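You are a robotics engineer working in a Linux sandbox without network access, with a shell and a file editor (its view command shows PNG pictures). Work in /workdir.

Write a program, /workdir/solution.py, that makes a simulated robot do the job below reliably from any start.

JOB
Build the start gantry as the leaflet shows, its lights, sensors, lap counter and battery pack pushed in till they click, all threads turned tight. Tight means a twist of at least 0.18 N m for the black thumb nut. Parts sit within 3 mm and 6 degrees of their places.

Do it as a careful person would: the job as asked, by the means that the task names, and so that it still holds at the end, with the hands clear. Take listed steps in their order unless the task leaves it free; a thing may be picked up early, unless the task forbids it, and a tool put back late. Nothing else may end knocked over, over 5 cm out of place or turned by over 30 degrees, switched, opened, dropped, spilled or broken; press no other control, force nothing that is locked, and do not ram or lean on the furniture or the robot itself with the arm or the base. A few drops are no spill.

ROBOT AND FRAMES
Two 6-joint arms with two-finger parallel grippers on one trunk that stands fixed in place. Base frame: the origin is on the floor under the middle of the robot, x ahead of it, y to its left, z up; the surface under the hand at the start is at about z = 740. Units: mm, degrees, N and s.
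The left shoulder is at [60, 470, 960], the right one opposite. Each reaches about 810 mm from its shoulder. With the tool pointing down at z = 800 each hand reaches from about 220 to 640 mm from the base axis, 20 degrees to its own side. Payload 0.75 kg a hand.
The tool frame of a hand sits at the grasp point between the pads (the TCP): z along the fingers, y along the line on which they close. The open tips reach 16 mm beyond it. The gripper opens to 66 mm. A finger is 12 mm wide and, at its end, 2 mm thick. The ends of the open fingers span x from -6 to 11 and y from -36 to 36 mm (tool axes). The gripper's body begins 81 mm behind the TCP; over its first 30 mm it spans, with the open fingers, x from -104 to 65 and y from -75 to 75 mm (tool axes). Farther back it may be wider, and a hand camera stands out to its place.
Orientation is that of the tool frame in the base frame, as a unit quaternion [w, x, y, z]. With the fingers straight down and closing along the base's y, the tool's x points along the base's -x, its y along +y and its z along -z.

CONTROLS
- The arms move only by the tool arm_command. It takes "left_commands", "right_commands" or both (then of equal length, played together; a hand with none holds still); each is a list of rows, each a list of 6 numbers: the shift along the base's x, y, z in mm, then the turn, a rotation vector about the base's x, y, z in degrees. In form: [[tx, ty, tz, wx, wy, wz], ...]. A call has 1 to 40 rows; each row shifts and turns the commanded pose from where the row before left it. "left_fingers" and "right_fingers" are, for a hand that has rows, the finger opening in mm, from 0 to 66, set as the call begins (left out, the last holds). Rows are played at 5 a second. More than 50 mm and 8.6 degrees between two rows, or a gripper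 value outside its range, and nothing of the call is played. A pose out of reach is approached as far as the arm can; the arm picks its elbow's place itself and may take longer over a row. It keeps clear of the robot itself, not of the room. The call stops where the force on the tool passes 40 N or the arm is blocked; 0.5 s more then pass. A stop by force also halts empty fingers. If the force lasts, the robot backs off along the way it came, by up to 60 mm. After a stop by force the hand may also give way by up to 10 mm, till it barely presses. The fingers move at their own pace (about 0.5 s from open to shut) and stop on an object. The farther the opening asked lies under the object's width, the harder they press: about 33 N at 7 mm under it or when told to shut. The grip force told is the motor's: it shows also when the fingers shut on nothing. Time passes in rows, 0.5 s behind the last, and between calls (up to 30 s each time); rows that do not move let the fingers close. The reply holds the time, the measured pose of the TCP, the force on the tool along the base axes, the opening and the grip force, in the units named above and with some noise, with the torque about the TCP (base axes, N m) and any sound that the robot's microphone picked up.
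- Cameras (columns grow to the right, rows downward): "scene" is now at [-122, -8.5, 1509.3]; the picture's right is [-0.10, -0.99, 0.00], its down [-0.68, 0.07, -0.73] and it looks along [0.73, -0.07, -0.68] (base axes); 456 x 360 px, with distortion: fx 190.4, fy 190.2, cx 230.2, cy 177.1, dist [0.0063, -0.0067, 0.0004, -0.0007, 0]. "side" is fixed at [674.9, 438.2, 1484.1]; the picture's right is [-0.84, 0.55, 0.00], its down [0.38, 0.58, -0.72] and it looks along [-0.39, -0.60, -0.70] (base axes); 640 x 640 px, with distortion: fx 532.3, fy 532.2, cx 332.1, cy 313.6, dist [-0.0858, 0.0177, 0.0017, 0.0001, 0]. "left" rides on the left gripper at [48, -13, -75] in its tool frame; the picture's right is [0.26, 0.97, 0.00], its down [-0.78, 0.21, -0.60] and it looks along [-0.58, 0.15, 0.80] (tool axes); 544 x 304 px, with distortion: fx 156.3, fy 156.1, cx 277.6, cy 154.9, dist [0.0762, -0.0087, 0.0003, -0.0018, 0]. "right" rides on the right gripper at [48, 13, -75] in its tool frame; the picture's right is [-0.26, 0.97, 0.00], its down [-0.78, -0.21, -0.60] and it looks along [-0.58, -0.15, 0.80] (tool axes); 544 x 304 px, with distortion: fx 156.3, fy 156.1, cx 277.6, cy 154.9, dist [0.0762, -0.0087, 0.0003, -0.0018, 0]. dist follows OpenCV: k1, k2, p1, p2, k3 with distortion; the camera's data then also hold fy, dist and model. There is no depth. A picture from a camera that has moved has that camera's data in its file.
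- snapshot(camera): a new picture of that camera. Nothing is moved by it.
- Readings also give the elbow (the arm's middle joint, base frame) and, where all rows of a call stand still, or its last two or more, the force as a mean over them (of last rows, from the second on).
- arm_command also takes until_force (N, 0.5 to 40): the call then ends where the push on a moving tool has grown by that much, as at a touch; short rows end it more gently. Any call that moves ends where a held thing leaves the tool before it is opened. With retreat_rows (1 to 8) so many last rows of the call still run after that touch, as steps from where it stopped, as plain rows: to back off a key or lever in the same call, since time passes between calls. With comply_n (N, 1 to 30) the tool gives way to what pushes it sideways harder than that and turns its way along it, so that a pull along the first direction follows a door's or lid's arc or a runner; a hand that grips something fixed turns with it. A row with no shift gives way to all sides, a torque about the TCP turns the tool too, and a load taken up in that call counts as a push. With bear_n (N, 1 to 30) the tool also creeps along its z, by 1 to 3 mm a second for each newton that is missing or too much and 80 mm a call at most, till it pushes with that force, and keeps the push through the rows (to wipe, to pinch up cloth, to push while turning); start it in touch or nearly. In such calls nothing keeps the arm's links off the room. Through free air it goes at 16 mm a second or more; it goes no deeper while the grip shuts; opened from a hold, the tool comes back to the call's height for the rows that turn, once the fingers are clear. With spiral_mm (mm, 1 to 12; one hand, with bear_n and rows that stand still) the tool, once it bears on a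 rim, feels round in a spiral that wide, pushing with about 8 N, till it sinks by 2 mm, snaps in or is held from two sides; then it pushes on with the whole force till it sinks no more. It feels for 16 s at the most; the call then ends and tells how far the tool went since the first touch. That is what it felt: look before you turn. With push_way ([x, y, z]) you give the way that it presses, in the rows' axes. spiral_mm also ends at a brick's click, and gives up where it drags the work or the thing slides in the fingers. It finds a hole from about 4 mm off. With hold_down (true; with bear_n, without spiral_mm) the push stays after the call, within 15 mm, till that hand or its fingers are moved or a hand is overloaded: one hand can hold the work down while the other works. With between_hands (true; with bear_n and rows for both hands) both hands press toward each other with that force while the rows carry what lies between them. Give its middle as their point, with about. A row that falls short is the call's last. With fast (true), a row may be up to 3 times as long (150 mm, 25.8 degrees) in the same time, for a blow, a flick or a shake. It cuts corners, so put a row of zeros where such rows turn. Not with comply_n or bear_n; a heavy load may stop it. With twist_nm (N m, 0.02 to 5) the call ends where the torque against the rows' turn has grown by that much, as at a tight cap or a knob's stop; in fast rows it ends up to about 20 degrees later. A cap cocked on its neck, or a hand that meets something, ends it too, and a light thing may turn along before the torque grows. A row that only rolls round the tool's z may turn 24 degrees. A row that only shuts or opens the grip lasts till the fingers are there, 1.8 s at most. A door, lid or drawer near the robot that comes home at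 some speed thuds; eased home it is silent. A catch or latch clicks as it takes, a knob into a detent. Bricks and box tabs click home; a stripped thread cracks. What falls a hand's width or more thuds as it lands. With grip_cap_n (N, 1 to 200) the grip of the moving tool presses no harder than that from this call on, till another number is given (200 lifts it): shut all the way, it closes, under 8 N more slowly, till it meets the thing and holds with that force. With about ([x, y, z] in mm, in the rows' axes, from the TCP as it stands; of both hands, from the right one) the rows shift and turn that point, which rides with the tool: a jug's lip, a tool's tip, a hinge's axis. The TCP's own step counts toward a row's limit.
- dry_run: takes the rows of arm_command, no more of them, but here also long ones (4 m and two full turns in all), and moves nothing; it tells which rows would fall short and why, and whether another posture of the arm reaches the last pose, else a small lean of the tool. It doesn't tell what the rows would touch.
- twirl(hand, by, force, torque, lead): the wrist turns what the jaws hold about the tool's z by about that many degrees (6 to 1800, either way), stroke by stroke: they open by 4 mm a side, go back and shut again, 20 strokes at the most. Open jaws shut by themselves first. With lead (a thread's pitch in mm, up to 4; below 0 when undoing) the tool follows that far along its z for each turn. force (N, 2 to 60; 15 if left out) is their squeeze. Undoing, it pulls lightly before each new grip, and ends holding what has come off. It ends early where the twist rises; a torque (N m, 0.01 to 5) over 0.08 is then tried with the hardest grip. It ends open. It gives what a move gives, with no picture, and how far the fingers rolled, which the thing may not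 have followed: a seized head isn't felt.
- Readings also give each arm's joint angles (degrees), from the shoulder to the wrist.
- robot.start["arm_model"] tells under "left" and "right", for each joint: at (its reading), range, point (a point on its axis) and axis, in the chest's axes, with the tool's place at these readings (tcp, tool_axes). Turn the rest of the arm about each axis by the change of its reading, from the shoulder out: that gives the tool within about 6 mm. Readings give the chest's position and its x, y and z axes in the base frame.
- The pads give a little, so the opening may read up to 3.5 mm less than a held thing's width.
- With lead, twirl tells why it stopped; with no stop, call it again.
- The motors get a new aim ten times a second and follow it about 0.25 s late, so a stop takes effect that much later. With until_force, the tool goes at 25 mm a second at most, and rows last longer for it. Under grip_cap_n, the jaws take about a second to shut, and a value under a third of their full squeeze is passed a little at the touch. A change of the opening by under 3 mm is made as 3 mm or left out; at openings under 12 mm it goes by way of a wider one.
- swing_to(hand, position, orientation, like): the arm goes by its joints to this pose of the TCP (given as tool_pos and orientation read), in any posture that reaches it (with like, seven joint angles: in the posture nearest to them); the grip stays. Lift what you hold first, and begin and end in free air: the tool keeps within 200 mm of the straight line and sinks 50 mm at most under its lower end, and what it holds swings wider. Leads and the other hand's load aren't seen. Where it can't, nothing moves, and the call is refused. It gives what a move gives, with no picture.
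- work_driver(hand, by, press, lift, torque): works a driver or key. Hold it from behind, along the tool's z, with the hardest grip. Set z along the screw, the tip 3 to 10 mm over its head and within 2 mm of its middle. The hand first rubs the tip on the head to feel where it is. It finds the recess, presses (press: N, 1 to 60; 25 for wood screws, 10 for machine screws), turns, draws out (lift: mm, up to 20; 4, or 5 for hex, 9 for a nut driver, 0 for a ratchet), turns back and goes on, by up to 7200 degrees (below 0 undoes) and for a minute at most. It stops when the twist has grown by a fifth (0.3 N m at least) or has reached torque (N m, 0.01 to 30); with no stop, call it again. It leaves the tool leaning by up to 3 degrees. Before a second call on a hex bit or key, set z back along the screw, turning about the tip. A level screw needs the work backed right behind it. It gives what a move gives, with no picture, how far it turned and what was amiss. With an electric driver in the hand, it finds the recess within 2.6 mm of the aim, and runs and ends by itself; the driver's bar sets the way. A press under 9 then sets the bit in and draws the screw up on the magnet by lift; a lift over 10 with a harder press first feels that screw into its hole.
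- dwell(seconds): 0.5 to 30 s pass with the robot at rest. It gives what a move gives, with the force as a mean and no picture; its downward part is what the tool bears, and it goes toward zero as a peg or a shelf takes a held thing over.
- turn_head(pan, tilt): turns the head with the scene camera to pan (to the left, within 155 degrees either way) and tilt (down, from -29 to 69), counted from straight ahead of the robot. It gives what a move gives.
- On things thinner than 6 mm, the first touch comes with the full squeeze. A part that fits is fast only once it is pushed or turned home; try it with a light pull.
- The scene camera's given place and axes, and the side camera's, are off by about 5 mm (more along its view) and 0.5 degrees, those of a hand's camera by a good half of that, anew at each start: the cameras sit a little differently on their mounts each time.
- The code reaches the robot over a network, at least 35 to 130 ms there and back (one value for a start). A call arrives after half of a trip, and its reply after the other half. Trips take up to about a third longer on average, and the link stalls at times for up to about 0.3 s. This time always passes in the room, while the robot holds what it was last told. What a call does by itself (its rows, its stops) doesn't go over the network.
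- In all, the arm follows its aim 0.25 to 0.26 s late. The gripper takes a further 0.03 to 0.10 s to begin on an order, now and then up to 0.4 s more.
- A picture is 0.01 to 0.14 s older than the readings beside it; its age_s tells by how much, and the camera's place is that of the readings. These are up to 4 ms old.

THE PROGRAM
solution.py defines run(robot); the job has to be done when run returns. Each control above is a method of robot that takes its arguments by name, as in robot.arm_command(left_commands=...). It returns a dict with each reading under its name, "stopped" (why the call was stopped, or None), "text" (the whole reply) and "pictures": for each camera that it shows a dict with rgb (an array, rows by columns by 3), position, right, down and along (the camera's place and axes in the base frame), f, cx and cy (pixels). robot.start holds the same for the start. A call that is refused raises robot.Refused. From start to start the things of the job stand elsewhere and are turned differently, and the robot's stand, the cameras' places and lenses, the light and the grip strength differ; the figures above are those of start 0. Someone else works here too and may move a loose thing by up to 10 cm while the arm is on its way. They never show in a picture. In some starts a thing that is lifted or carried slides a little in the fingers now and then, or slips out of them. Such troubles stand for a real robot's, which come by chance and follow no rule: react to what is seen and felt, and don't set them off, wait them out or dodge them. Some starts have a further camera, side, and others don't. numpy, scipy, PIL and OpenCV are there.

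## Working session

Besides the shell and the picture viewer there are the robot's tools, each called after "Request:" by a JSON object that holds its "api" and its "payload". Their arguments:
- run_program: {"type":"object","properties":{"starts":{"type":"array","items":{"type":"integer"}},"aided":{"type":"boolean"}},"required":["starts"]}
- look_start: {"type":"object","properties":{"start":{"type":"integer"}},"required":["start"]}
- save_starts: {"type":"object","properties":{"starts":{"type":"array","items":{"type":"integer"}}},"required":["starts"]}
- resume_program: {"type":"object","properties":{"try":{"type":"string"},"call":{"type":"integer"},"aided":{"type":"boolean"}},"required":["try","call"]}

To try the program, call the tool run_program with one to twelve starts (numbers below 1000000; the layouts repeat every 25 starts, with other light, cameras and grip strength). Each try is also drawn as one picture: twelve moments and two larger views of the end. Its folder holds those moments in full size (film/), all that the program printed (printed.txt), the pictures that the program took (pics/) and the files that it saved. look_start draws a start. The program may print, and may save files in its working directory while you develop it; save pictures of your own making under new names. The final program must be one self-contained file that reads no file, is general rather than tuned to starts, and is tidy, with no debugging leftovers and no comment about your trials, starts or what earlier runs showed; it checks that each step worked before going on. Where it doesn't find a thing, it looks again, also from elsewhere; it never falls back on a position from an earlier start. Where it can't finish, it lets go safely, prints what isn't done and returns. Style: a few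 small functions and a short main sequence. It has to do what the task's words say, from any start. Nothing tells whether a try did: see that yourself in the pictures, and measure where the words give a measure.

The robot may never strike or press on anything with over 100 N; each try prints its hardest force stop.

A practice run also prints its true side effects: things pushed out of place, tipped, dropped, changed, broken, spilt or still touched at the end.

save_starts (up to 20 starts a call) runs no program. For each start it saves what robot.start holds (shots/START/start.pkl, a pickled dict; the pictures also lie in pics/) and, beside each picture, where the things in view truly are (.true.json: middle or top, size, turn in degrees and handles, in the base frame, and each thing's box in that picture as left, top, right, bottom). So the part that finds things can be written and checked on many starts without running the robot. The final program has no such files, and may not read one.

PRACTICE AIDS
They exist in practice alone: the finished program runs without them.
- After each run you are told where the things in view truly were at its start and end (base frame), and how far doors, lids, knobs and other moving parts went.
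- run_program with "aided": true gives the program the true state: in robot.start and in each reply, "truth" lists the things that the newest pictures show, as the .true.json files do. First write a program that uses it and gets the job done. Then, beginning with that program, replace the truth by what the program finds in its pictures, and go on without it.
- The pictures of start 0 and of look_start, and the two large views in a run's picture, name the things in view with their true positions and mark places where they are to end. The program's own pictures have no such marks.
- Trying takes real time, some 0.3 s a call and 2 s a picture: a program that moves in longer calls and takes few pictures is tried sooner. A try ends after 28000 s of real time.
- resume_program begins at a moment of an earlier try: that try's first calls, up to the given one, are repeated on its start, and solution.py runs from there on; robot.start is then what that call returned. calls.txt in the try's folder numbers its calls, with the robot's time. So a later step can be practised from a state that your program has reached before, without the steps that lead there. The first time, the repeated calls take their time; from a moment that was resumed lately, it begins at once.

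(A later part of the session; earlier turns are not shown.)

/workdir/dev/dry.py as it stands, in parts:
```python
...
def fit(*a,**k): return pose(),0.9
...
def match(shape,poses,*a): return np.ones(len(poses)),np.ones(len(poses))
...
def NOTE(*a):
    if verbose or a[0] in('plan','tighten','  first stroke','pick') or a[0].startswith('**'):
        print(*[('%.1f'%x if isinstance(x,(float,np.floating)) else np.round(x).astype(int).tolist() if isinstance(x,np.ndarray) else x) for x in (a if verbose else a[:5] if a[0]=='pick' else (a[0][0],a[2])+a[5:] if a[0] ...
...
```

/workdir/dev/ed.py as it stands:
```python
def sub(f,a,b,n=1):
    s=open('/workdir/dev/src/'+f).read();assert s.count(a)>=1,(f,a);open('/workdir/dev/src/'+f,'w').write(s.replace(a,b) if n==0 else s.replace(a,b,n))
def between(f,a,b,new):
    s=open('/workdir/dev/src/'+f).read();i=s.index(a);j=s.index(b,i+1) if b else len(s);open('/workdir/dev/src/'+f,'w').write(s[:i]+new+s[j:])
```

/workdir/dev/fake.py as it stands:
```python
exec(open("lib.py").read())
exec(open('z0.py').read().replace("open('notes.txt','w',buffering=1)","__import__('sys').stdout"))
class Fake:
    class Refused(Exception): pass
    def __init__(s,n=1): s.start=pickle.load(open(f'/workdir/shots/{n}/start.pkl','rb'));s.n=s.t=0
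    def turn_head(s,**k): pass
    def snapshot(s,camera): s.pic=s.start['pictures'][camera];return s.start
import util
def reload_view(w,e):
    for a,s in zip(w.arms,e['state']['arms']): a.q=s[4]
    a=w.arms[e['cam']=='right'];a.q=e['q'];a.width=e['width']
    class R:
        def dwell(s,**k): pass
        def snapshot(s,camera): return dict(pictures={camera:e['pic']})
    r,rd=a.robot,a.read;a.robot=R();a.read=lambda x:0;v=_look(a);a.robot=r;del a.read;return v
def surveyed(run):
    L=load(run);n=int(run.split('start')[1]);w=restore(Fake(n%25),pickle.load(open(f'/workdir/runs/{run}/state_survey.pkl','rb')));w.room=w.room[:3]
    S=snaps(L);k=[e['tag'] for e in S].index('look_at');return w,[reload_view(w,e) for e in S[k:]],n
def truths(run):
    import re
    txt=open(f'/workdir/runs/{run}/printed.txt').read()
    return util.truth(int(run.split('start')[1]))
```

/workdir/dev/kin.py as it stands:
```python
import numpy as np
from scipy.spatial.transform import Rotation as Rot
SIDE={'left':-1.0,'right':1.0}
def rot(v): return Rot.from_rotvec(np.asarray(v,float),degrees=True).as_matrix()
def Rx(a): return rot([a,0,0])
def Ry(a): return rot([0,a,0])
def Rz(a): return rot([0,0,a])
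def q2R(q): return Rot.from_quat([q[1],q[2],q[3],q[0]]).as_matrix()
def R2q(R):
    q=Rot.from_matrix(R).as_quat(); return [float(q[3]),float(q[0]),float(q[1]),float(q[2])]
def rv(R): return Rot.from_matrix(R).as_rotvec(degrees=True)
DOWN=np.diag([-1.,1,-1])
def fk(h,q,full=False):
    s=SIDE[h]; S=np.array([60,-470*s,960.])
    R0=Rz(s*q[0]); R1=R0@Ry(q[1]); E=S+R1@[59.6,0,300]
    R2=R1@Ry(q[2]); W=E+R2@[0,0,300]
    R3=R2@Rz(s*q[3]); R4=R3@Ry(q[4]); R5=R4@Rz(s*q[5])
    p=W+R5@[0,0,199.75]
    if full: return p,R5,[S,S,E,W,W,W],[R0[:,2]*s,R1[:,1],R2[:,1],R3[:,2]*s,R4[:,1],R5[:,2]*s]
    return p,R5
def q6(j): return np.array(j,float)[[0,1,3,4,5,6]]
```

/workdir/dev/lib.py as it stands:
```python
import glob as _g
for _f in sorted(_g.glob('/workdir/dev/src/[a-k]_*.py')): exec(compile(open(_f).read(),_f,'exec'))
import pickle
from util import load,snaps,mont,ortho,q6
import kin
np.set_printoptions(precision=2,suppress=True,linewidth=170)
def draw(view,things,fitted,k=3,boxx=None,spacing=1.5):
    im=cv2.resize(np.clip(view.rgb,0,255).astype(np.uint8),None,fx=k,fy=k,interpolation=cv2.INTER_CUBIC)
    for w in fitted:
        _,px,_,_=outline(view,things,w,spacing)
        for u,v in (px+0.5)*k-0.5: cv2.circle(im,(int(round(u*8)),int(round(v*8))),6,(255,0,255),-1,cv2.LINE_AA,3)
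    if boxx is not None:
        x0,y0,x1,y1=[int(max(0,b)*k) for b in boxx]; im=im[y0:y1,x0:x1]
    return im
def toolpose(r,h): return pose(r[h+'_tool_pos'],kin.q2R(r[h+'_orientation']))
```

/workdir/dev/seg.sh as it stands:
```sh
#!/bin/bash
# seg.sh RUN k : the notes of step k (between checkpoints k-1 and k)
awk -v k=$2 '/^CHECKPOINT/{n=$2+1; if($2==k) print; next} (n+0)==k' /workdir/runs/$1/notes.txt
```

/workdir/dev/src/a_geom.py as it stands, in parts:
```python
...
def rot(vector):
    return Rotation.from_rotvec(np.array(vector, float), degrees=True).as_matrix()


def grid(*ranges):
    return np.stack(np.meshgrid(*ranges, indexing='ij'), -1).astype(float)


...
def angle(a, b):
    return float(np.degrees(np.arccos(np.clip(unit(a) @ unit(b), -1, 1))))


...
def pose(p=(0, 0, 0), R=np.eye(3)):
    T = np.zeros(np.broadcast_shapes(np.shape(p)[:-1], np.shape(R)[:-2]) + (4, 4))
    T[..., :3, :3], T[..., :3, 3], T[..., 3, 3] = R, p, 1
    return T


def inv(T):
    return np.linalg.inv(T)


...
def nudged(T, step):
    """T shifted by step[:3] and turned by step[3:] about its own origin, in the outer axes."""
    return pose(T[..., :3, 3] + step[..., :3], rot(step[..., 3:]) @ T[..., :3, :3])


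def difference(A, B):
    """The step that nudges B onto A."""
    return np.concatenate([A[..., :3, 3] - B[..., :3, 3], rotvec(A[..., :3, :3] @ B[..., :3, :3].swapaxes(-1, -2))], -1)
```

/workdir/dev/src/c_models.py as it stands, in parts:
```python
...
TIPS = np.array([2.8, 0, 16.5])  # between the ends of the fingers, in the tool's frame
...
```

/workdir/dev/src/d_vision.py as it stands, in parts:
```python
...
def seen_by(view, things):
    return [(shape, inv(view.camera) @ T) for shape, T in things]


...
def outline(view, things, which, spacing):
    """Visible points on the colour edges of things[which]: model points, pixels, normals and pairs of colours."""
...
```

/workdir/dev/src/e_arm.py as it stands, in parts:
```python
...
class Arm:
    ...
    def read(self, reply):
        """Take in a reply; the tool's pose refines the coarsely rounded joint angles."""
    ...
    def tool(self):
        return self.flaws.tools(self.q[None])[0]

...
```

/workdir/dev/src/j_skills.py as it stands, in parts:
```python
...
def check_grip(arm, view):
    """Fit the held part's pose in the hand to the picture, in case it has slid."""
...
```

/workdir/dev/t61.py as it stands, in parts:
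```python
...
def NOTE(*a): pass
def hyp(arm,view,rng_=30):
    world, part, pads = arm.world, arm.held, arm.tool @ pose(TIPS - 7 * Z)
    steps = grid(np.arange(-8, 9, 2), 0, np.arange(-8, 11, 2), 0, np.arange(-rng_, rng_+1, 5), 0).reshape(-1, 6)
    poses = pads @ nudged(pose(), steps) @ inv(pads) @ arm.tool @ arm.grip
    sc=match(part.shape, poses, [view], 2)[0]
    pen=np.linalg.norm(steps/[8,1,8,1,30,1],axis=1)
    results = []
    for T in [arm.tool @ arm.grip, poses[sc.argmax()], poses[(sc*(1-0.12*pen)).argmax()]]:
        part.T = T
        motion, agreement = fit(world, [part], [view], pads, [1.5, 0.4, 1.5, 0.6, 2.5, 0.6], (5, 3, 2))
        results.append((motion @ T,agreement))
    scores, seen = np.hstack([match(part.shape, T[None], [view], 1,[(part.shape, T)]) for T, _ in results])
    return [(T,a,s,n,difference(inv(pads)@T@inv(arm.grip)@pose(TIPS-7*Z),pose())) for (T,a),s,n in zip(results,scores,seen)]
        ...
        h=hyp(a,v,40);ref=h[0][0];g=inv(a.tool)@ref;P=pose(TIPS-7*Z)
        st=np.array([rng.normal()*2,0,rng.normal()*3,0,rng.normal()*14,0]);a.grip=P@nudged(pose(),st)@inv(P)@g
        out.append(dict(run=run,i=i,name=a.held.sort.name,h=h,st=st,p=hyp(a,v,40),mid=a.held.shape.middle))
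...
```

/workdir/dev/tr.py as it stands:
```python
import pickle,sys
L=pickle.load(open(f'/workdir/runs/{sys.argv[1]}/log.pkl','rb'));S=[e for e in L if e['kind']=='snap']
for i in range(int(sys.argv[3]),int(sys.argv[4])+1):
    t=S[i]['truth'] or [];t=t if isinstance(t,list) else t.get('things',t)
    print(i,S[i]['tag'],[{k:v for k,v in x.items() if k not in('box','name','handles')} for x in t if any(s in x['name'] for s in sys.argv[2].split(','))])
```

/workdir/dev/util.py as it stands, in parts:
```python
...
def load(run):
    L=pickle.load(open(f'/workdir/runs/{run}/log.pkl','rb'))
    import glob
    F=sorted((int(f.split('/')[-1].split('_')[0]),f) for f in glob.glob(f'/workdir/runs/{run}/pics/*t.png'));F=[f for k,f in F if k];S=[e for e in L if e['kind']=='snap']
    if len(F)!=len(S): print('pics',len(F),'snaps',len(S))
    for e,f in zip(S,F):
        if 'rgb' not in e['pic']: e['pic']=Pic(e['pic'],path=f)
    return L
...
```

```bash
cd /workdir/dev; python - <<'E'
s=open('t61.py').read()
s=s.replace("""    for T in [arm.tool @ arm.grip, poses[sc.argmax()], poses[(sc*(1-0.12*pen)).argmax()]]:""","""    for T in [arm.tool @ arm.grip, poses[(sc*(1-0.12*pen)).argmax()]]+[pads@nudged(pose(),np.array([0,0,z,0,t,0.]))@inv(pads)@arm.tool@arm.grip for z,t in [(0,-10),(0,10),(0,-20),(0,20),(5,0)]]:""")
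s=s.replace("results.append((motion @ T,agreement))","results.append((motion @ T,(agreement,CNT[0][0,0],CNT[0][0,1])))")
s=s.replace("def hyp(","""CNT=[0];_fe=fit_edges
def fit_edges(*a):
    r=_fe(*a);CNT[0]=r[2];return r
def hyp(""")
s=s.replace("rng.normal()*2,0,rng.normal()*3,0,rng.normal()*14","rng.normal()*1.5,0,rng.normal()*2-2,0,rng.normal()*10")
open('t61.py','w').write(s)
E
(time python t61.py 0) > /tmp/a0 2>&1 & (time python t61.py 1) > /tmp/a1 2>&1; wait; cat /tmp/a0 /tmp/a1
cat > t62.py <<'E'
exec(open("lib.py").read())
D=sum((pickle.load(open(f'/tmp/t61_{i}.pkl','rb')) for i in (0,1)),[])
bad={('026_start154',i) for i in range(122,140)}|{('026_start153',135)}
def pick(h,idx,fee,per,mix):
    N=max(h[k][1][1] for k in idx)
    s=[h[k][1][2]*h[k][1][1]/(h[k][1][1]*(1-mix)+mix*N+8)-(fee if k else 0)-per*abs(h[k][4][4]) for k in idx];return h[idx[int(np.argmax(s))]][0]
def err(d,T,R):
    e=difference(T@pose(d['mid']),R@pose(d['mid']));return np.linalg.norm(e[:3])>2.5 or angle(T[:3,2],R[:3,2])>5
D=[d for d in D if (d['run'],d['i']) not in bad];print(len(D),{n:sum(d['name']==n for d in D) for n in sorted({d['name'] for d in D})})
for idx in [(0,1),(0,1,2,3),(0,1,2,3,4,5,6)]:
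  for fee,per,mix in [(0.1,0,0),(0.1,0,0.5),(0.1,0,1),(0.07,0.002,0.5),(0.05,0.002,1),(0.05,0.004,0.5)]:
    sw=[(int(d['run'][-3:]),d['i']) for d in D if err(d,pick(d['h'],idx,fee,per,mix),d['h'][0][0])]
    f=[d for d in D if err(d,pick(d['p'],idx,fee,per,mix),d['h'][0][0])]
    print(idx,fee,per,mix,'fail',len(f),[sum(d['name']==n for d in f) for n in sorted({d['name'] for d in D})],sw)
E
python t62.py
```

```text
real	5m48.602s
user	5m38.267s
sys	0m1.342s

real	6m6.325s
user	6m0.696s
sys	0m1.558s
425 {'battery pack': 33, 'beam': 36, 'green light': 26, 'lane sensor': 58, 'lap counter': 45, 'post': 93, 'red light': 26, 'thumb nut': 84, 'yellow light': 24}
(0, 1) 0.1 0 0 fail 112 [10, 3, 5, 6, 9, 33, 3, 42, 1] [(153, 137), (148, 113), (154, 121), (156, 105), (166, 138)]
(0, 1) 0.1 0 0.5 fail 110 [8, 3, 5, 7, 10, 31, 3, 42, 1] [(148, 113), (156, 105), (166, 138)]
(0, 1) 0.1 0 1 fail 112 [8, 3, 5, 7, 10, 33, 3, 42, 1] [(145, 50), (148, 113), (156, 105), (166, 138)]
(0, 1) 0.07 0.002 0.5 fail 110 [8, 3, 5, 7, 10, 31, 3, 42, 1] [(148, 113), (156, 105), (166, 138)]
(0, 1) 0.05 0.002 1 fail 110 [8, 3, 5, 7, 10, 32, 2, 42, 1] [(145, 50), (144, 30), (148, 113), (156, 105), (166, 138)]
(0, 1) 0.05 0.004 0.5 fail 111 [8, 3, 5, 7, 10, 32, 3, 42, 1] [(148, 113), (156, 105), (166, 138)]
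(0, 1, 2, 3) 0.1 0 0 fail 80 [7, 1, 5, 4, 5, 18, 1, 39, 0] [(153, 137), (148, 113), (154, 121), (156, 105), (166, 138)]
(0, 1, 2, 3) 0.1 0 0.5 fail 80 [5, 1, 5, 7, 6, 16, 1, 39, 0] [(144, 52), (144, 53), (148, 113), (156, 105), (166, 138)]
(0, 1, 2, 3) 0.1 0 1 fail 85 [5, 1, 5, 7, 6, 20, 1, 40, 0] [(144, 52), (144, 53), (148, 113), (156, 105), (166, 138)]
(0, 1, 2, 3) 0.07 0.002 0.5 fail 77 [5, 1, 5, 5, 5, 16, 1, 39, 0] [(144, 52), (144, 53), (148, 113), (156, 105), (166, 138)]
(0, 1, 2, 3) 0.05 0.002 1 fail 80 [5, 1, 5, 6, 5, 19, 1, 38, 0] [(141, 77), (143, 68), (157, 47), (144, 52), (144, 53), (148, 113), (150, 46), (150, 122), (152, 102), (156, 105), (166, 138)]
(0, 1, 2, 3) 0.05 0.004 0.5 fail 79 [5, 1, 4, 5, 5, 18, 1, 40, 0] [(144, 52), (144, 53), (148, 113), (156, 105), (166, 138)]
(0, 1, 2, 3, 4, 5, 6) 0.1 0 0 fail 72 [6, 0, 5, 5, 4, 12, 1, 39, 0] [(153, 137), (164, 135), (148, 113), (154, 121), (156, 105), (166, 138), (166, 140)]
(0, 1, 2, 3, 4, 5, 6) 0.1 0 0.5 fail 70 [4, 0, 5, 7, 5, 10, 1, 38, 0] [(164, 78), (144, 52), (144, 53), (148, 113), (150, 85), (150, 87), (156, 105), (166, 138)]
(0, 1, 2, 3, 4, 5, 6) 0.1 0 1 fail 78 [3, 0, 5, 7, 5, 14, 1, 43, 0] [(139, 77), (141, 69), (143, 68), (149, 48), (151, 77), (157, 47), (164, 78), (164, 84), (169, 91), (140, 68), (140, 70), (142, 48), (142, 64), (142, 67), (144, 52), (144, 53), (146, 84), (148, 113), (150, 85), (150, 87), (152, 73), (152, 75), (154, 51), (156, 72), (156, 105), (162, 73), (166, 85), (166, 138)]
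(0, 1, 2, 3, 4, 5, 6) 0.07 0.002 0.5 fail 68 [4, 0, 5, 5, 5, 11, 1, 37, 0] [(153, 131), (157, 133), (144, 52), (144, 53), (148, 113), (150, 85), (156, 105), (166, 138)]
(0, 1, 2, 3, 4, 5, 6) 0.05 0.002 1 fail 70 [3, 0, 4, 6, 5, 13, 1, 38, 0] [(139, 77), (141, 69), (141, 77), (143, 68), (149, 48), (151, 77), (153, 87), (153, 131), (155, 69), (157, 47), (157, 133), (164, 78), (164, 84), (169, 91), (140, 68), (140, 70), (142, 48), (142, 64), (142, 66), (142, 67), (144, 52), (144, 53), (146, 84), (148, 113), (150, 46), (150, 85), (150, 87), (150, 122), (152, 73), (152, 75), (152, 102), (154, 51), (156, 72), (156, 105), (162, 73), (166, 85), (166, 138)]
(0, 1, 2, 3, 4, 5, 6) 0.05 0.004 0.5 fail 69 [4, 0, 4, 5, 5, 14, 1, 36, 0] [(153, 131), (157, 133), (144, 52), (144, 53), (148, 113), (156, 105), (166, 138)]
```

```bash
cd /workdir/dev; cat >> t62.py <<'E'
for d in D:
    if (int(d['run'][-3:]),d['i']) in [(144,52),(144,53),(153,131),(157,133),(154,121)]:
        print(d['run'],d['i'],d['name'])
        for h in d['h']: print('   ',np.array(h[1]),h[4])
E
python t62.py | tail -40; python tr.py 024_start144 nut 52 53; python tr.py 026_start153 counter 131 135
```

```text
026_start153 131 lap counter
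    [  0.57 109.     0.61] [ 0.76  0.52 -2.14 -0.41 -0.25  0.78]
    [  0.3  115.     0.32] [-3.27  0.82 -2.24  1.04 16.28 -1.27]
    [  0.61 108.     0.66] [ 1.15  0.42 -2.38 -0.77 -2.6   1.21]
    [  0.55 111.     0.59] [ 0.16  0.78 -1.3   0.35  4.32 -0.01]
    [  0.28 108.     0.31] [  3.4    0.37  -1.51  -0.79 -13.06   0.53]
    [  0.53 112.     0.56] [-0.17  1.   -0.17  1.1   8.05 -0.57]
    [  0.66 108.     0.71] [0.3  1.2  1.55 0.18 0.49 1.17]
026_start157 133 lap counter
    [  0.75 103.     0.81] [-0.47  0.24  0.47 -0.57 -0.6   0.21]
    [  0.74 104.     0.8 ] [-0.72  0.42  0.98 -0.18  1.78 -0.32]
    [  0.74 103.     0.8 ] [-0.22  0.09  0.12 -0.87 -2.59  0.62]
    [  0.73 104.     0.79] [-0.67  0.39  0.96 -0.25  1.12 -0.14]
    [  0.75 102.     0.8 ] [ 0.22  0.    0.31 -1.27 -5.63  1.35]
    [  0.58 105.     0.62] [-0.84  0.37  0.75  0.67  6.64 -1.34]
    [  0.83 101.     0.89] [-0.85  0.9   4.11  0.25  0.12  0.76]
024_start144 52 thumb nut
    [ 0.64 48.    0.75] [ 0.63  0.19 -0.71  0.02 -0.09 -0.01]
    [ 0.56 55.    0.64] [  0.07   0.36   0.32  -0.04 -14.86   0.  ]
    [ 0.73 65.    0.82] [ 0.68  0.22 -1.5  -0.12 -5.37 -0.09]
    [ 0.63 60.    0.72] [ 1.11  0.06 -0.25  0.04  8.87 -0.02]
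    [ 0.6  54.    0.69] [  0.12   0.43   0.5   -0.03 -20.07   0.02]
    [ 0.67 56.    0.77] [ 1.17  0.5  -0.25  0.08 15.91  0.06]
    [ 0.64 48.    0.75] [ 0.41  0.15  0.12 -0.04  1.3  -0.04]
024_start144 53 thumb nut
    [ 0.72 49.    0.84] [ 0.39  0.   -0.71  0.   -0.02 -0.04]
    [ 0.64 56.    0.73] [  0.02   0.52   0.08  -0.01 -24.37   0.04]
    [ 0.75 65.    0.85] [ 0.37  0.03 -1.43 -0.08 -5.69 -0.07]
    [ 0.75 59.    0.85] [ 0.86 -0.11 -0.25 -0.07  8.5  -0.05]
    [ 0.65 55.    0.75] [ -0.26   0.44   0.4    0.   -19.31  -0.  ]
    [ 0.68 57.    0.77] [ 0.78  0.46  0.05  0.03 16.84  0.03]
    [ 0.69 50.    0.8 ] [ 0.2   0.02 -0.04 -0.04  1.18 -0.03]
026_start154 121 battery pack
    [  0.61 132.     0.64] [-0.76 -0.17  0.82 -0.06 -0.46  0.24]
    [ 0.81 78.    0.9 ] [ 0.62 -0.7   3.98 -0.22 13.96  0.16]
    [  0.45 149.     0.47] [-1.56 -0.11  0.07 -0.04 -9.49  0.12]
    [  0.61 132.     0.64] [-0.62 -0.18  0.61 -0.06 -0.16  0.15]
    [  0.33 166.     0.34] [ -2.08  -0.19  -0.79   0.04 -22.01   0.05]
    [ 0.3  79.    0.33] [-0.06 -0.57  2.29 -0.34 19.33 -0.15]
    [  0.62 133.     0.66] [-1.09 -0.24  1.52  0.   -0.68  0.2 ]
52 take_aim [{'centre': [470.0, 323.0, 747.0], 'size': [26.0, 26.0, 15.0], 'yaw': 67.0, 'tilt': 0, 'foot_top_z': [740.0, 755.0]}, {'centre': [562.0, 83.0, 887.0], 'size': [26.0, 26.0, 15.0], 'yaw': -82.0, 'tilt': 0, 'foot_top_z': [880.0, 895.0]}]
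53 take_aim [{'centre': [470.0, 323.0, 747.0], 'size': [26.0, 26.0, 15.0], 'yaw': 67.0, 'tilt': 0, 'foot_top_z': [740.0, 755.0]}, {'centre': [560.0, 86.0, 862.0], 'size': [26.0, 26.0, 15.0], 'yaw': -82.0, 'tilt': 0, 'foot_top_z': [855.0, 870.0]}]
131 take_aim [{'centre': [500.0, 75.0, 809.0], 'size': [54.0, 18.0, 46.0], 'yaw': -93.0, 'tilt': 1, 'foot_top_z': [786.0, 833.0]}]
132 take_aim [{'centre': [502.0, 74.0, 785.0], 'size': [54.0, 18.0, 46.0], 'yaw': -92.0, 'tilt': 1, 'foot_top_z': [761.0, 808.0]}]
133 take_aim [{'centre': [502.0, 73.0, 777.0], 'size': [54.0, 18.0, 46.0], 'yaw': -92.0, 'tilt': 1, 'foot_top_z': [754.0, 801.0]}]
134 take_aim [{'centre': [502.0, 73.0, 777.0], 'size': [54.0, 18.0, 46.0], 'yaw': -92.0, 'tilt': 2, 'foot_top_z': [753.0, 801.0]}]
135 take_aim [{'centre': [502.0, 73.0, 777.0], 'size': [54.0, 18.0, 46.0], 'yaw': -92.0, 'tilt': 3, 'foot_top_z': [752.0, 801.0]}]
```

```bash
cd /workdir/dev; cat > t63.py <<'E'
exec(open("t62.py").read().split('for idx')[0])
def pick(h,idx,fee,per,p):
    s=[h[k][1][0]*min(1,h[k][1][1]/max(h[0][1][1],1))**p-(fee+per*abs(h[k][4][4]) if k else 0) for k in idx];return h[idx[int(np.argmax(s))]][0]
for idx in [(0,1,2,3,6),(0,1,2,3,4,5,6)]:
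  for fee,per,mix in [(0.1,0.002,0.5),(0.07,0.002,0.5),(0.06,0.004,0.5),(0.06,0.003,0.5),(0.05,0.005,0.5)]:
    sw=[(int(d['run'][-3:]),d['i'],d['name'][:3]) for d in D if err(d,pick(d['h'],idx,fee,per,mix),d['h'][0][0])]
    f=[d for d in D if err(d,pick(d['p'],idx,fee,per,mix),d['h'][0][0])]
    print(idx,fee,per,mix,'fail',len(f),[sum(d['name']==n for d in f) for n in sorted({d['name'] for d in D})],sw)
E
python t63.py
```

```text
425 {'battery pack': 33, 'beam': 36, 'green light': 26, 'lane sensor': 58, 'lap counter': 45, 'post': 93, 'red light': 26, 'thumb nut': 84, 'yellow light': 24}
(0, 1, 2, 3, 6) 0.1 0.002 0.5 fail 86 [6, 1, 5, 8, 6, 19, 2, 39, 0] [(148, 113, 'lap'), (156, 105, 'gre'), (166, 138, 'bat')]
(0, 1, 2, 3, 6) 0.07 0.002 0.5 fail 77 [6, 1, 5, 5, 5, 17, 1, 37, 0] [(153, 131, 'lap'), (144, 52, 'thu'), (148, 113, 'lap'), (156, 105, 'gre'), (166, 138, 'bat')]
(0, 1, 2, 3, 6) 0.06 0.004 0.5 fail 81 [6, 1, 5, 7, 5, 17, 1, 39, 0] [(153, 131, 'lap'), (157, 133, 'lap'), (144, 52, 'thu'), (148, 113, 'lap'), (156, 105, 'gre'), (166, 138, 'bat')]
(0, 1, 2, 3, 6) 0.06 0.003 0.5 fail 77 [6, 1, 5, 5, 5, 17, 1, 37, 0] [(153, 131, 'lap'), (157, 133, 'lap'), (144, 52, 'thu'), (148, 113, 'lap'), (156, 105, 'gre'), (166, 138, 'bat')]
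(0, 1, 2, 3, 6) 0.05 0.005 0.5 fail 82 [6, 1, 5, 7, 5, 18, 1, 39, 0] [(153, 131, 'lap'), (157, 133, 'lap'), (144, 52, 'thu'), (148, 113, 'lap'), (156, 105, 'gre'), (166, 138, 'bat')]
(0, 1, 2, 3, 4, 5, 6) 0.1 0.002 0.5 fail 81 [5, 0, 5, 8, 6, 15, 1, 41, 0] [(148, 113, 'lap'), (156, 105, 'gre'), (166, 138, 'bat')]
(0, 1, 2, 3, 4, 5, 6) 0.07 0.002 0.5 fail 71 [5, 0, 5, 5, 5, 13, 1, 37, 0] [(153, 131, 'lap'), (144, 52, 'thu'), (148, 113, 'lap'), (156, 105, 'gre'), (166, 138, 'bat')]
(0, 1, 2, 3, 4, 5, 6) 0.06 0.004 0.5 fail 77 [5, 0, 5, 7, 5, 14, 1, 40, 0] [(153, 131, 'lap'), (157, 133, 'lap'), (144, 52, 'thu'), (148, 113, 'lap'), (156, 105, 'gre'), (166, 138, 'bat')]
(0, 1, 2, 3, 4, 5, 6) 0.06 0.003 0.5 fail 73 [5, 0, 5, 5, 5, 13, 1, 39, 0] [(153, 131, 'lap'), (157, 133, 'lap'), (144, 52, 'thu'), (148, 113, 'lap'), (156, 105, 'gre'), (166, 138, 'bat')]
(0, 1, 2, 3, 4, 5, 6) 0.05 0.005 0.5 fail 78 [5, 0, 5, 7, 5, 15, 1, 40, 0] [(153, 131, 'lap'), (157, 133, 'lap'), (144, 52, 'thu'), (148, 113, 'lap'), (156, 105, 'gre'), (166, 138, 'bat')]
```

```bash
cd /workdir/runs; for r in 02[3-6]_*; do echo -n "$r: "; grep -h '^plan lap\|TROUBLE the lap' $r/notes.txt | awk '{if($1=="**") printf "LOST "; else if($7!="None") printf "%s/%s ", $4,$9; else printf "%s ",$4}'; echo; done | tr -d ']'
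```

```text
023_start126: 5.67 LOST 6.42 LOST 7.36 LOST 7.23 LOST 6.83 LOST 
023_start127: 7.47/740.0 6.22/740.0 0.57 0.28 
023_start130: 
023_start131: 
023_start133: 
023_start134: 
023_start135: 
023_start136: 
023_start137: 7.76/740.0 LOST 7.74/740.0 LOST 7.71/740.0 LOST 7.74/740.0 LOST 7.73/740.0 LOST 7.73/740.0 LOST 7.70/740.0 LOST 7.72/740.0 LOST 
023_start138: 10.03/740.0 8.56/740.0 0.58 0.25 
024_start139: 
024_start140: 13.61/767.0 14.66/749.0 12.95/749.0 9.79/740.0 6.68/740.0 0.56 0.26 
024_start141: 
024_start142: 15.48/749.0 12.79/749.0 9.58/740.0 6.63/740.0 0.48 0.24 
024_start143: 
024_start144: 
024_start145: 
024_start146: 
024_start147: 12.66/740.0 10.52/740.0 2.44 1.18 
024_start148: 14.23/749.0 13.47/749.0 9.75/740.0 6.66/740.0 0.53 0.27 
024_start149: 14.36/740.0 6.69/740.0 0.55 0.28 
025_start145: 
026_start150: 12.03/740.0 10.40/740.0 2.32 1.15 
026_start151: 5.18 3.78 
026_start152: 7.31/740.0 6.23/740.0 0.47 0.23 
026_start153: 13.39/767.0 10.37/767.0 3.68 0.66 
026_start154: 11.44/740.0 8.48/740.0 0.49 0.24 
026_start155: 6.41/740.0 6.20/740.0 0.46 0.23 
026_start156: 11.04/740.0 8.60/740.0 0.53 0.25 
026_start157: 20.14/749.0 14.56/749.0 10.91/740.0 7.83/740.0 0.54 LOST 11.97/767.0 8.36/767.0 3.72 0.98 
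026_start162: 7.99/740.0 6.56/740.0 0.48 0.24 
026_start164: 10.66/740.0 8.74/740.0 0.68 0.56 
026_start166: 23.80/749.0 LOST 19.42/749.0 13.44/749.0 9.85/740.0 6.65/740.0 0.52 0.26 
026_start169: 12.57/767.0 10.29/767.0 3.78 0.64 
```

```bash
cd /workdir/dev; python - <<'E'
from ed import *
between('j_skills.py','def check_grip','def shift_grip','''def check_grip(arm, view):
    """Fit the held part's pose in the hand to the picture. It may have slid, but a big slide has to be plain to see."""
    part, pads = arm.held, arm.tool @ pose(TIPS - 7 * Z)
    held, results = inv(pads) @ arm.tool @ arm.grip, []
    slides = grid(np.arange(-8, 9, 2), 0, np.arange(-8, 11, 2), 0, np.arange(-40, 41, 5), 0).reshape(-1, 6)
    scores = match(part.shape, pads @ nudged(pose(), slides) @ held, [view], 2)[0]
    likeliest = slides[np.argmax(scores * (1 - np.linalg.norm(slides / [65, 1, 65, 1, 250, 1], axis=1)))]
    for slide in [pose(), nudged(pose(), likeliest), pose(5 * Z), *pose(R=rot(np.outer([-20, -10, 10, 20], Y)))]:
        part.T = pads @ slide @ held
        motion, quality = fit(arm.world, [part], [view], pads, [1.5, 0.4, 1.5, 0.6, 2.5, 0.6], (5, 3, 2))
        T = motion @ part.T
        edges = 1 + len(outline(view, seen_by(view, [(part.shape, T)]) + view.fingers, 0, 2.0)[0])
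        if results:
            turn = np.linalg.norm(difference(T, results[0][1])[3:])
            quality = quality * min(edges / results[0][2], 1) ** 0.5 - 0.08 - 0.003 * turn
        results.append((quality, T, edges))
    NOTE('  grip', [round(float(results[0][0]), 2), round(float(max(r[0] for r in results[1:])), 2)], difference(inv(pads) @ max(results, key=lambda result: result[0])[1] @ inv(arm.grip) @ pose(TIPS - 7 * Z), pose()))
    part.quality, part.T, _ = max(results, key=lambda result: result[0])
    arm.grip = inv(arm.tool) @ part.T


''')
E
cat bench.sh; cat dry.py | head -70; free -m
```

```text
cd /workdir/runs; A=($(ls -d $@)); cd ../dev; h=$((${#A[@]}/2))
(python bench.py ${A[@]:0:$h} > /tmp/a.txt 2>&1 & python bench.py ${A[@]:$h} > /tmp/b.txt 2>&1; wait); cat /tmp/a.txt /tmp/b.txt
"""dry.py RUN... : runs the job on a kinematic stand-in, with vision stubbed"""
exec(open("fake.py").read())
import sys
class Dry:
    class Refused(Exception): pass
    def __init__(s,d):
        s.aim={n:a[1] for n,a in zip(SIDES,d['arms'])};s.q={n:a[4] for n,a in zip(SIDES,d['arms'])};s.wd={n:66 for n in SIDES};s.n=s.t=0;s.turned=0;s.m=0
        for n in SIDES:
            if s.aim[n] is None: s.aim[n]=chain(SIDES[n],s.q[n])[0][0]
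        s.start=s.reply()
    def reply(s,text='',stopped=None):
        o=dict(text=text,stopped=stopped,t=s.t)
        for n,side in SIDES.items():
            q=s.q[n];T=chain(side,q)[0][0]
            o.update({n+'_joint angles':np.insert(q,2,0),n+'_orientation':np.roll(Rotation.from_matrix(T[:3,:3]).as_quat(),1),n+'_tool_pos':T[:3,3],n+'_grip_width':s.wd[n],n+'_force':[0,0,0],n+'_moment':[0,0,s.m]})
        return o
    def dwell(s,seconds): s.t+=3;s.n+=2;return s.reply()
    def go(s,n):
        side=SIDES[n];q=unchain(side,s.aim[n][None]);assert np.isfinite(q).all(),'unreachable'
        for _ in range(1): q=q+DROOP*gravity(side,q)
        band=PLAY+GRIND*np.abs(gravity(side,q))[0];q=np.clip(s.q[n],q[0]-band,q[0]+band)
        if np.abs(q-s.q[n]).max()>30: print('!! jump',s.q[n],q)
        s.q[n]=q
    def swing_to(s,hand,position,orientation,like=None):
        s.aim[hand]=pose(position,Rotation.from_quat(np.roll(orientation,-1)).as_matrix());s.go(hand);return s.reply()
    def arm_command(s,**k):
        n='left' if 'left_commands' in k else 'right';rows=np.array(k[n+'_commands']);s.n+=1;s.t+=0.8+0.2*len(rows);by=[f.name for f in traceback.extract_stack()];a=W.arms[n=='right']
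        assert len(rows)<=40 and np.linalg.norm(rows[:,:3],axis=1).max()<=50 and np.linalg.norm(rows[:,3:],axis=1).max()<=8.6
        if n+'_fingers' in k:
            s.wd[n]=k[n+'_fingers'] or (25 if 'tighten' in by else sys._getframe(len(by)-1-by.index('pick')).f_locals['width']-1);s.m=0
        worst=0
        for r in rows:
            s.aim[n]=nudged(s.aim[n],r);s.go(n)
            if 'travel' in by:
                c=risk(a,s.q[n][None],s.wd[n],W.obstacles(),3,a.held)[0]
                if c>worst: worst=c;wq=s.q[n]
            if 'prove' in by: s.m=0.3
            if 'spin' in by:
                s.turned+=abs(r[5])
                if s.turned>2200 and 'twist_nm' in k: s.aim[n]=chain(SIDES[n],s.q[n])[0][0];s.turned=0;s.m=0.3;return s.reply(stopped='twist')
        if worst>1: print('!! touch in travel %.1f'%worst,wq.round(),[(T[:3,3].round(),risk(a,wq[None],s.wd[n],[(sh,T)],3,a.held)[0].round(1)) for sh,T in W.obstacles() if risk(a,wq[None],s.wd[n],[(sh,T)],3,a.held)[0]>0.5][:2])
        return s.reply('heard: snap' if 'push' in by else '')
class V:
    camera=pose();fingers=[]
    def explain(s,x): pass
def look(arm): arm.read(arm.robot.dwell(0.5));return V()
def fit(*a,**k): return pose(),0.9
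def feel_depth(*a): return 0*Z
def match(shape,poses,*a): return np.ones(len(poses)),np.ones(len(poses))
def polish(world,part,T,views,s=0): return T,0.9
def appraise(*a): return [1.0]
verbose='-v' in sys.argv
def NOTE(*a):
    if verbose or a[0] in('plan','tighten','  first stroke','pick') or a[0].startswith('**'):
        print(*[('%.1f'%x if isinstance(x,(float,np.floating)) else np.round(x).astype(int).tolist() if isinstance(x,np.ndarray) else x) for x in (a if verbose else a[:5] if a[0]=='pick' else (a[0][0],a[2])+a[5:] if a[0]=='plan' else a)],end='\n' if verbose else '; ')
for run in [r for r in sys.argv[1:] if r!='-v']:
    d=pickle.load(open(f'/workdir/runs/{run}/state_0.pkl' if '_' in run else f'/workdir/runs/019_start{run}/state_found.pkl','rb'));R=Dry(d);W=restore(R,d);W.room=W.room[:3];t0=time.process_time()
    for p in W.parts:
        if p.T is None: p.T=resting(p.shape,align(p.sort.rests[0][0],Z),np.array([350,330,0]))
    for step in STEPS:
        e=persist(W,install,*step)
        if e: print('FAILED',e);break
        print()
    print(run,'t %.0f calls %d cpu %.0f'%(R.t,R.n,time.process_time()-t0))
               total        used        free      shared  buff/cache   available
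Mem:            3984         371        3316          13         537        3613
Swap:              0           0           0
```

View /workdir/runs/026_start153/film.png

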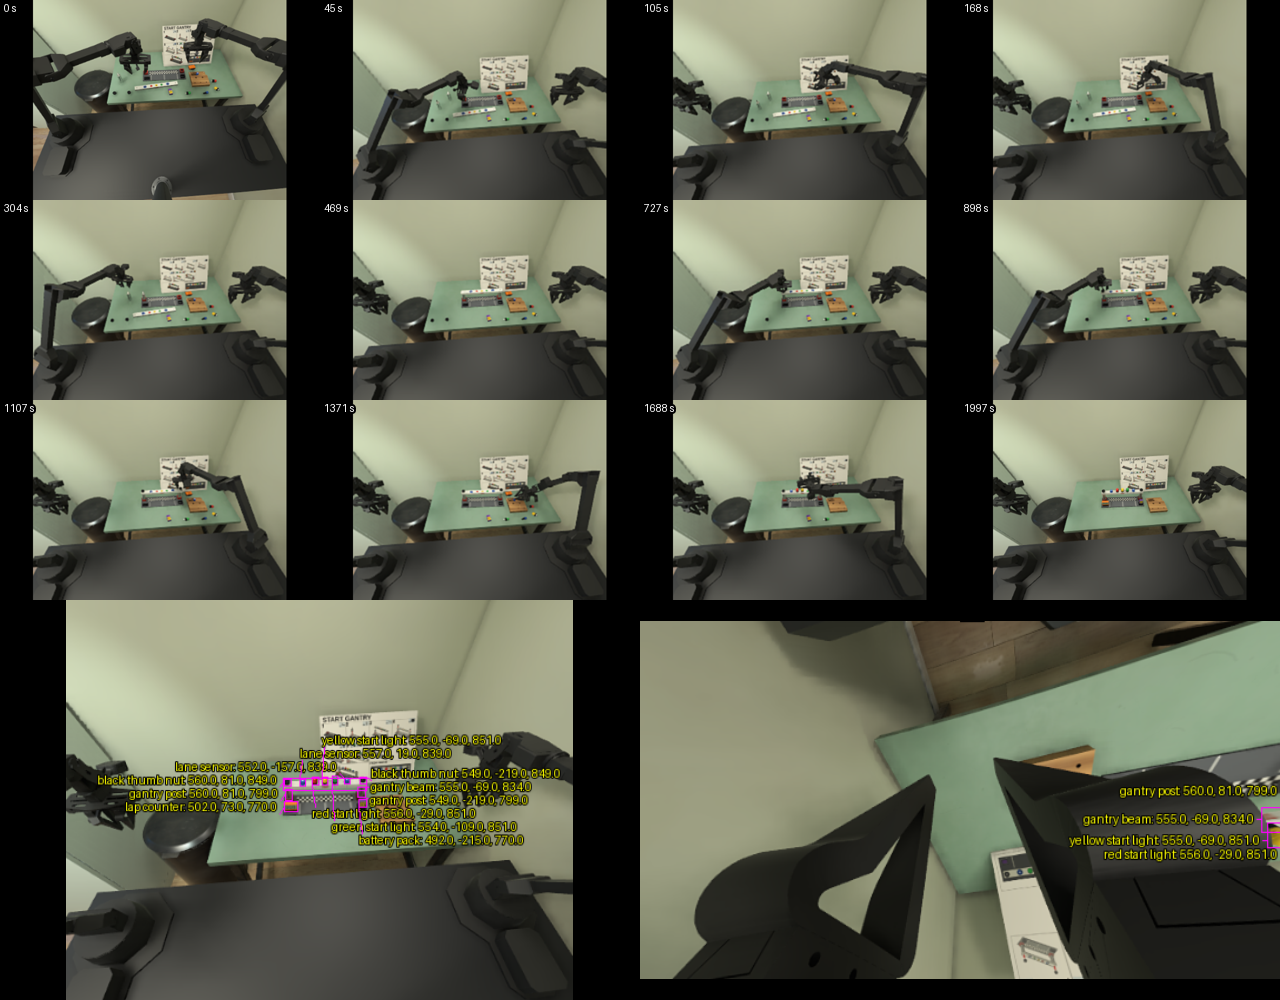

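```bash
cd /workdir/dev; ls /workdir/runs/026_start153/film; python - <<'E'
import ast,re,glob
src=''.join(open(f).read() for f in sorted(glob.glob('src/[a-k]_*.py')))
src=re.sub(r'.*NOTE\(.*\n','',src)
t=ast.parse(src);names=set()
for n in ast.walk(t):
    if isinstance(n,(ast.FunctionDef,ast.ClassDef)): names.add(n.name)
    if isinstance(n,ast.Name) and isinstance(n.ctx,ast.Store): names.add(n.id)
    if isinstance(n,ast.Attribute) and isinstance(n.ctx,ast.Store): names.add(n.attr)
    if isinstance(n,ast.arg): names.add(n.arg)
for n in sorted(names):
    if len(re.findall(r'\b'+n+r'\b',src))<2: print('unused',n)
for f in ast.walk(t):
    if isinstance(f,ast.FunctionDef):
        st={n.id for n in ast.walk(f) if isinstance(n,ast.Name) and isinstance(n.ctx,ast.Store)}|{a.arg for a in f.args.args}
        ld={n.id for n in ast.walk(f) if isinstance(n,ast.Name) and isinstance(n.ctx,ast.Load)}
        if st-ld-{'_','self'}: print(f.name,st-ld-{'_','self'})
print(max(map(len,src.split('\n'))),sum(len(l)>125 for l in src.split('\n')),src.count('\n'))
E
```

```text
00_0s.png
01_45s.png
02_105s.png
03_168s.png
04_304s.png
05_469s.png
06_727s.png
07_898s.png
08_1107s.png
09_1371s.png
10_1688s.png
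11_1997s.png
unused on_plane
135 14 1858
```

```bash
cd /workdir/dev; cat > t64.py <<'E'
import pickle,sys,glob,numpy as np
for r in sorted(glob.glob('/workdir/runs/'+sys.argv[1])):
    T=[pickle.load(open(f,'rb'))['fixed'][0] for f in [f'{r}/state_{k}.pkl' for k in range(13)] if glob.glob(f)]
    print(r[-3:],' '.join('%4.1f/%4.1f'%(np.linalg.norm(t[:2,3]-T[0][:2,3]),np.degrees(np.arctan2(t[1,0],t[0,0])-np.arctan2(T[0][1,0],T[0][0,0]))) for t in T[1:]))
E
python t64.py '026*'; for r in 153 157 162; do ./seg.sh 026_start$r 4 | grep -v 'settle\|then\|grip\|aim' | tail -28 | cut -c1-110; done
```

```text
150  0.2/ 0.1  0.3/ 0.1  1.3/-0.2  2.1/-0.2  0.3/-0.1  6.7/-1.8  2.2/ 0.4  0.8/-0.1  1.5/-0.2  0.6/ 0.0  1.7/-0.3  1.5/-0.1
151  0.4/ 0.0  0.5/ 0.0  1.7/-0.2  0.8/-0.1  0.8/ 0.4  0.2/ 0.5  0.9/ 0.5  0.5/ 0.4  0.2/ 0.4  0.5/ 0.4  2.2/ 0.2  1.3/ 0.2
152  0.5/ 0.0  0.6/ 0.1  0.5/-0.1  0.7/-0.2  1.4/ 0.2  0.5/ 0.1  1.3/ 0.1  0.3/ 0.1  1.9/ 0.2  0.9/ 0.2  0.1/ 0.0  1.1/ 0.0
153  0.8/ 0.0  0.4/-0.0  0.6/-0.1  1.6/ 0.1  7.1/-1.7  7.4/-1.9  7.1/-1.9  7.9/-2.0  7.2/-2.0  7.8/-2.0  8.0/-2.1  6.2/-2.2
154  0.3/ 0.1  0.7/ 0.1  1.5/-0.1  0.1/ 0.1  0.5/ 0.2  1.2/ 0.1  0.8/ 0.0  1.5/ 0.0  0.9/ 0.0  0.6/ 0.0  0.1/-0.1  2.4/ 0.2
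155  1.3/ 0.0  0.4/ 0.0  1.1/-0.1  0.2/-0.1  1.5/ 0.0  1.8/ 0.1  2.3/ 0.1  1.1/ 0.0  1.4/ 0.1  1.1/ 0.1  1.5/-0.1  0.1/ 0.1
156  0.4/ 0.1  1.4/ 0.0  0.2/-0.2  0.8/-0.1  1.7/ 0.2  1.4/ 0.1  2.1/ 0.1  0.9/ 0.1  1.4/ 0.1  1.3/ 0.2  0.4/ 0.0  0.6/-0.0
157  0.7/ 0.0  1.0/-0.0  0.7/-0.0  3.5/ 0.7  3.8/ 2.6  2.4/ 2.4  2.0/ 2.6  1.3/ 1.7  3.2/ 2.5  2.4/ 2.5  2.6/ 2.2  2.8/ 2.3
162  0.4/ 0.1  0.1/ 0.0  0.8/-0.0  3.3/ 0.3  2.0/ 0.7  3.7/ 0.5  2.8/ 0.5  2.2/ 0.6  2.4/ 0.6  1.7/ 0.6  2.6/ 0.5  2.2/ 0.5
164  0.4/ 0.0  0.1/ 0.1  1.4/ 0.3  2.0/-0.5  0.6/ 0.1  0.8/ 0.2  0.5/ 0.0  0.9/ 0.1  0.7/ 0.1  2.0/-0.1  0.1/-0.1  0.9/-0.0
166  0.4/ 0.1  0.8/-0.0  1.1/-0.0  1.4/-0.2  2.6/ 0.7  0.4/ 0.8  1.8/ 0.7  0.5/ 0.8  1.6/ 0.8  1.8/ 0.7  2.7/ 0.6  3.0/ 0.4
169  0.8/-0.1  0.5/ 0.0  0.5/ 0.2  1.7/-0.0  0.7/ 0.3  0.2/ 0.3  1.8/ 0.2  0.9/ 0.2  1.0/ 0.2  0.7/ 0.1  1.5/-0.1  0.6/-0.0
 # 79 call 450 t 869.90
  gantry 0.89 [-0.1, -0.7, -0.9, -0.0, -0.1, 0.1]
  turned 0.00 24.30 [-12.7, 7.2, -3.3] [0.3, 0.5, -1.5, 0.6, 0.0, 0.3]
 # 80 call 457 t 882.90
  gantry 0.90 [-0.1, 0.1, -1.0, -0.0, -0.1, -0.0]
  turned 0.01 25.00 [-12.7, 7.6, -1.1] [0.8, 0.8, -1.1, 0.6, -0.0, 0.3]
 # 81 call 465 t 898.80
  gantry 0.90 [0.4, 0.2, -1.2, -0.1, -0.1, -0.2]
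  turned -0.00 24.30 [-12.6, 7.2, -2.1] [0.2, 0.9, -1.6, 0.7, -0.1, 0.2]
 # 82 call 472 t 911.50
  gantry 0.91 [0.3, -0.1, -1.3, -0.1, -0.2, -0.1]
  turned -0.00 25.00 [-13.1, 7.8, -1.4] [0.5, 0.0, -0.3, 0.5, -0.0, 0.4]
 # 83 call 479 t 924.50
  gantry 0.91 [-0.1, -0.4, -0.9, -0.0, -0.2, 0.0]
  turned 0.36 24.30 [-12.8, 6.7, -4.3] [0.6, 1.3, -2.5, 0.3, 0.8, 2.3]
 # 84 call 486 t 937.70
  gantry 0.90 [0.2, -0.4, -0.7, 0.1, -0.1, 0.0]
  step 0.01 24.30 [7.7, -6.5, -2.3]
  step 0.17 24.30 [15.6, -13.2, -2.5]
  step 0.20 24.30 [14.4, -12.8, -1.8]
  step 0.36 24.30 [14.0, -11.2, -0.7]
 # 85 call 497 t 950.50
  gantry 0.91 [-0.1, 0.0, -0.7, 0.1, -0.3, -0.3]
  step 0.09 24.60 [15.0, -13.8, -2.6]
  step 0.12 24.30 [15.1, -13.1, -2.0]
  step 0.16 24.30 [14.7, -14.0, -2.5]
  step 0.37 24.30 [13.1, -11.5, -2.1]
CHECKPOINT 4 call 506 t 962.90 cpu 112
  gantry 0.90 [-0.9, 0.8, 0.6, -0.1, -0.5, 0.2]
  turned 0.07 24.80 [8.2, -8.7, -3.0] [-0.7, -0.4, -2.1, -0.1, 0.1, 0.5]
 # 57 call 327 t 691.80
  gantry 0.84 [0.2, 0.3, 0.5, -0.3, -0.4, -0.2]
  turned 0.05 24.80 [5.0, -5.3, -5.4] [-0.2, -0.4, -1.9, -0.2, -0.0, 0.5]
 # 58 call 335 t 720.10
  gantry 0.83 [-0.3, -0.1, 0.5, -0.4, -0.6, 0.1]
  turned 0.04 24.50 [8.2, -8.3, -1.5] [-0.8, -0.1, -2.1, -0.2, 0.1, 0.6]
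 # 59 call 342 t 745.60
  gantry 0.84 [-0.0, -0.1, 0.4, -0.3, -0.6, -0.2]
  turned 0.14 22.80 [5.9, -3.8, -6.6] [3.9, 3.5, -1.8, -0.4, -0.3, 1.7]
 # 60 call 350 t 773.00
  gantry 0.82 [0.2, -0.1, 0.5, -0.2, -0.6, -0.1]
      || stopped in row 23 (left hand): the held thing left the tool; the commanded pose is now the measured o
  stopped 0.01 0.00 [0.5, -1.4, -1.3]
 # 61 call 358 t 792.50
  gantry 0.87 [-3.0, 1.7, 0.4, -0.2, -0.6, 0.4]
  step 0.13 24.50 [6.4, -8.6, -0.2]
  step 0.14 24.50 [-0.6, 2.7, 4.4]
  step 0.22 24.50 [0.9, -2.0, 5.9]
  step 0.28 24.50 [-3.3, 2.0, 4.6]
 # 62 call 369 t 805.90
  gantry 0.83 [-0.2, -0.2, 0.6, -0.3, -0.7, -0.1]
  step 0.08 24.50 [3.7, -6.0, 6.0]
  step 0.10 24.50 [2.5, -2.8, 4.2]
  step 0.24 24.10 [-0.4, -0.2, 2.3]
  step 0.30 24.50 [1.5, -1.7, 4.6]
CHECKPOINT 4 call 378 t 818.90 cpu 91
  step 0.07 24.80 [-0.4, 0.6, -2.6]
  step 0.06 24.80 [1.5, -1.5, -1.4]
  step 0.04 24.80 [-7.5, 7.3, -1.1]
  step 0.04 24.80 [-7.9, 7.5, -0.2]
  step 0.08 24.80 [-7.1, 8.5, -0.6]
  step 0.04 24.80 [-9.3, 9.1, -1.7]
  step 0.06 24.80 [11.5, -9.2, -0.8]
  step 0.05 24.80 [11.2, -10.3, -2.9]
 # 68 call 439 t 849.10
  gantry 0.90 [1.1, 0.1, -0.2, -0.4, -0.0, -0.1]
  turned 0.09 24.10 [8.4, -8.3, -1.2] [-0.5, -0.3, 0.3, -0.1, 0.3, 0.8]
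 # 69 call 446 t 876.00
  gantry 0.93 [-0.5, -0.0, -0.3, -0.5, -0.0, 0.2]
      || stopped in row 27 (left hand): the held thing left the tool; the commanded pose is now the measured o
  stopped -0.06 0.00 [0.9, -0.8, -1.7]
 # 70 call 454 t 898.00
  gantry 0.92 [-3.0, 2.2, -0.1, -0.3, 0.1, 0.8]
  step 0.12 24.50 [-7.4, 5.1, -4.0]
  step 0.13 24.50 [-7.8, 5.8, -1.4]
  step 0.14 24.10 [-8.1, 5.9, 0.5]
  step 0.31 24.10 [3.1, -3.8, 0.0]
 # 71 call 465 t 912.20
  gantry 0.93 [-0.4, -0.2, -0.0, -0.4, -0.0, -0.0]
  step 0.08 24.50 [0.1, 2.2, 4.4]
  step 0.10 24.50 [-7.9, 8.1, 0.6]
  step 0.16 24.10 [-9.3, 7.7, 0.5]
  step 0.31 24.10 [10.2, -10.3, -0.4]
CHECKPOINT 4 call 474 t 925.30 cpu 97
```

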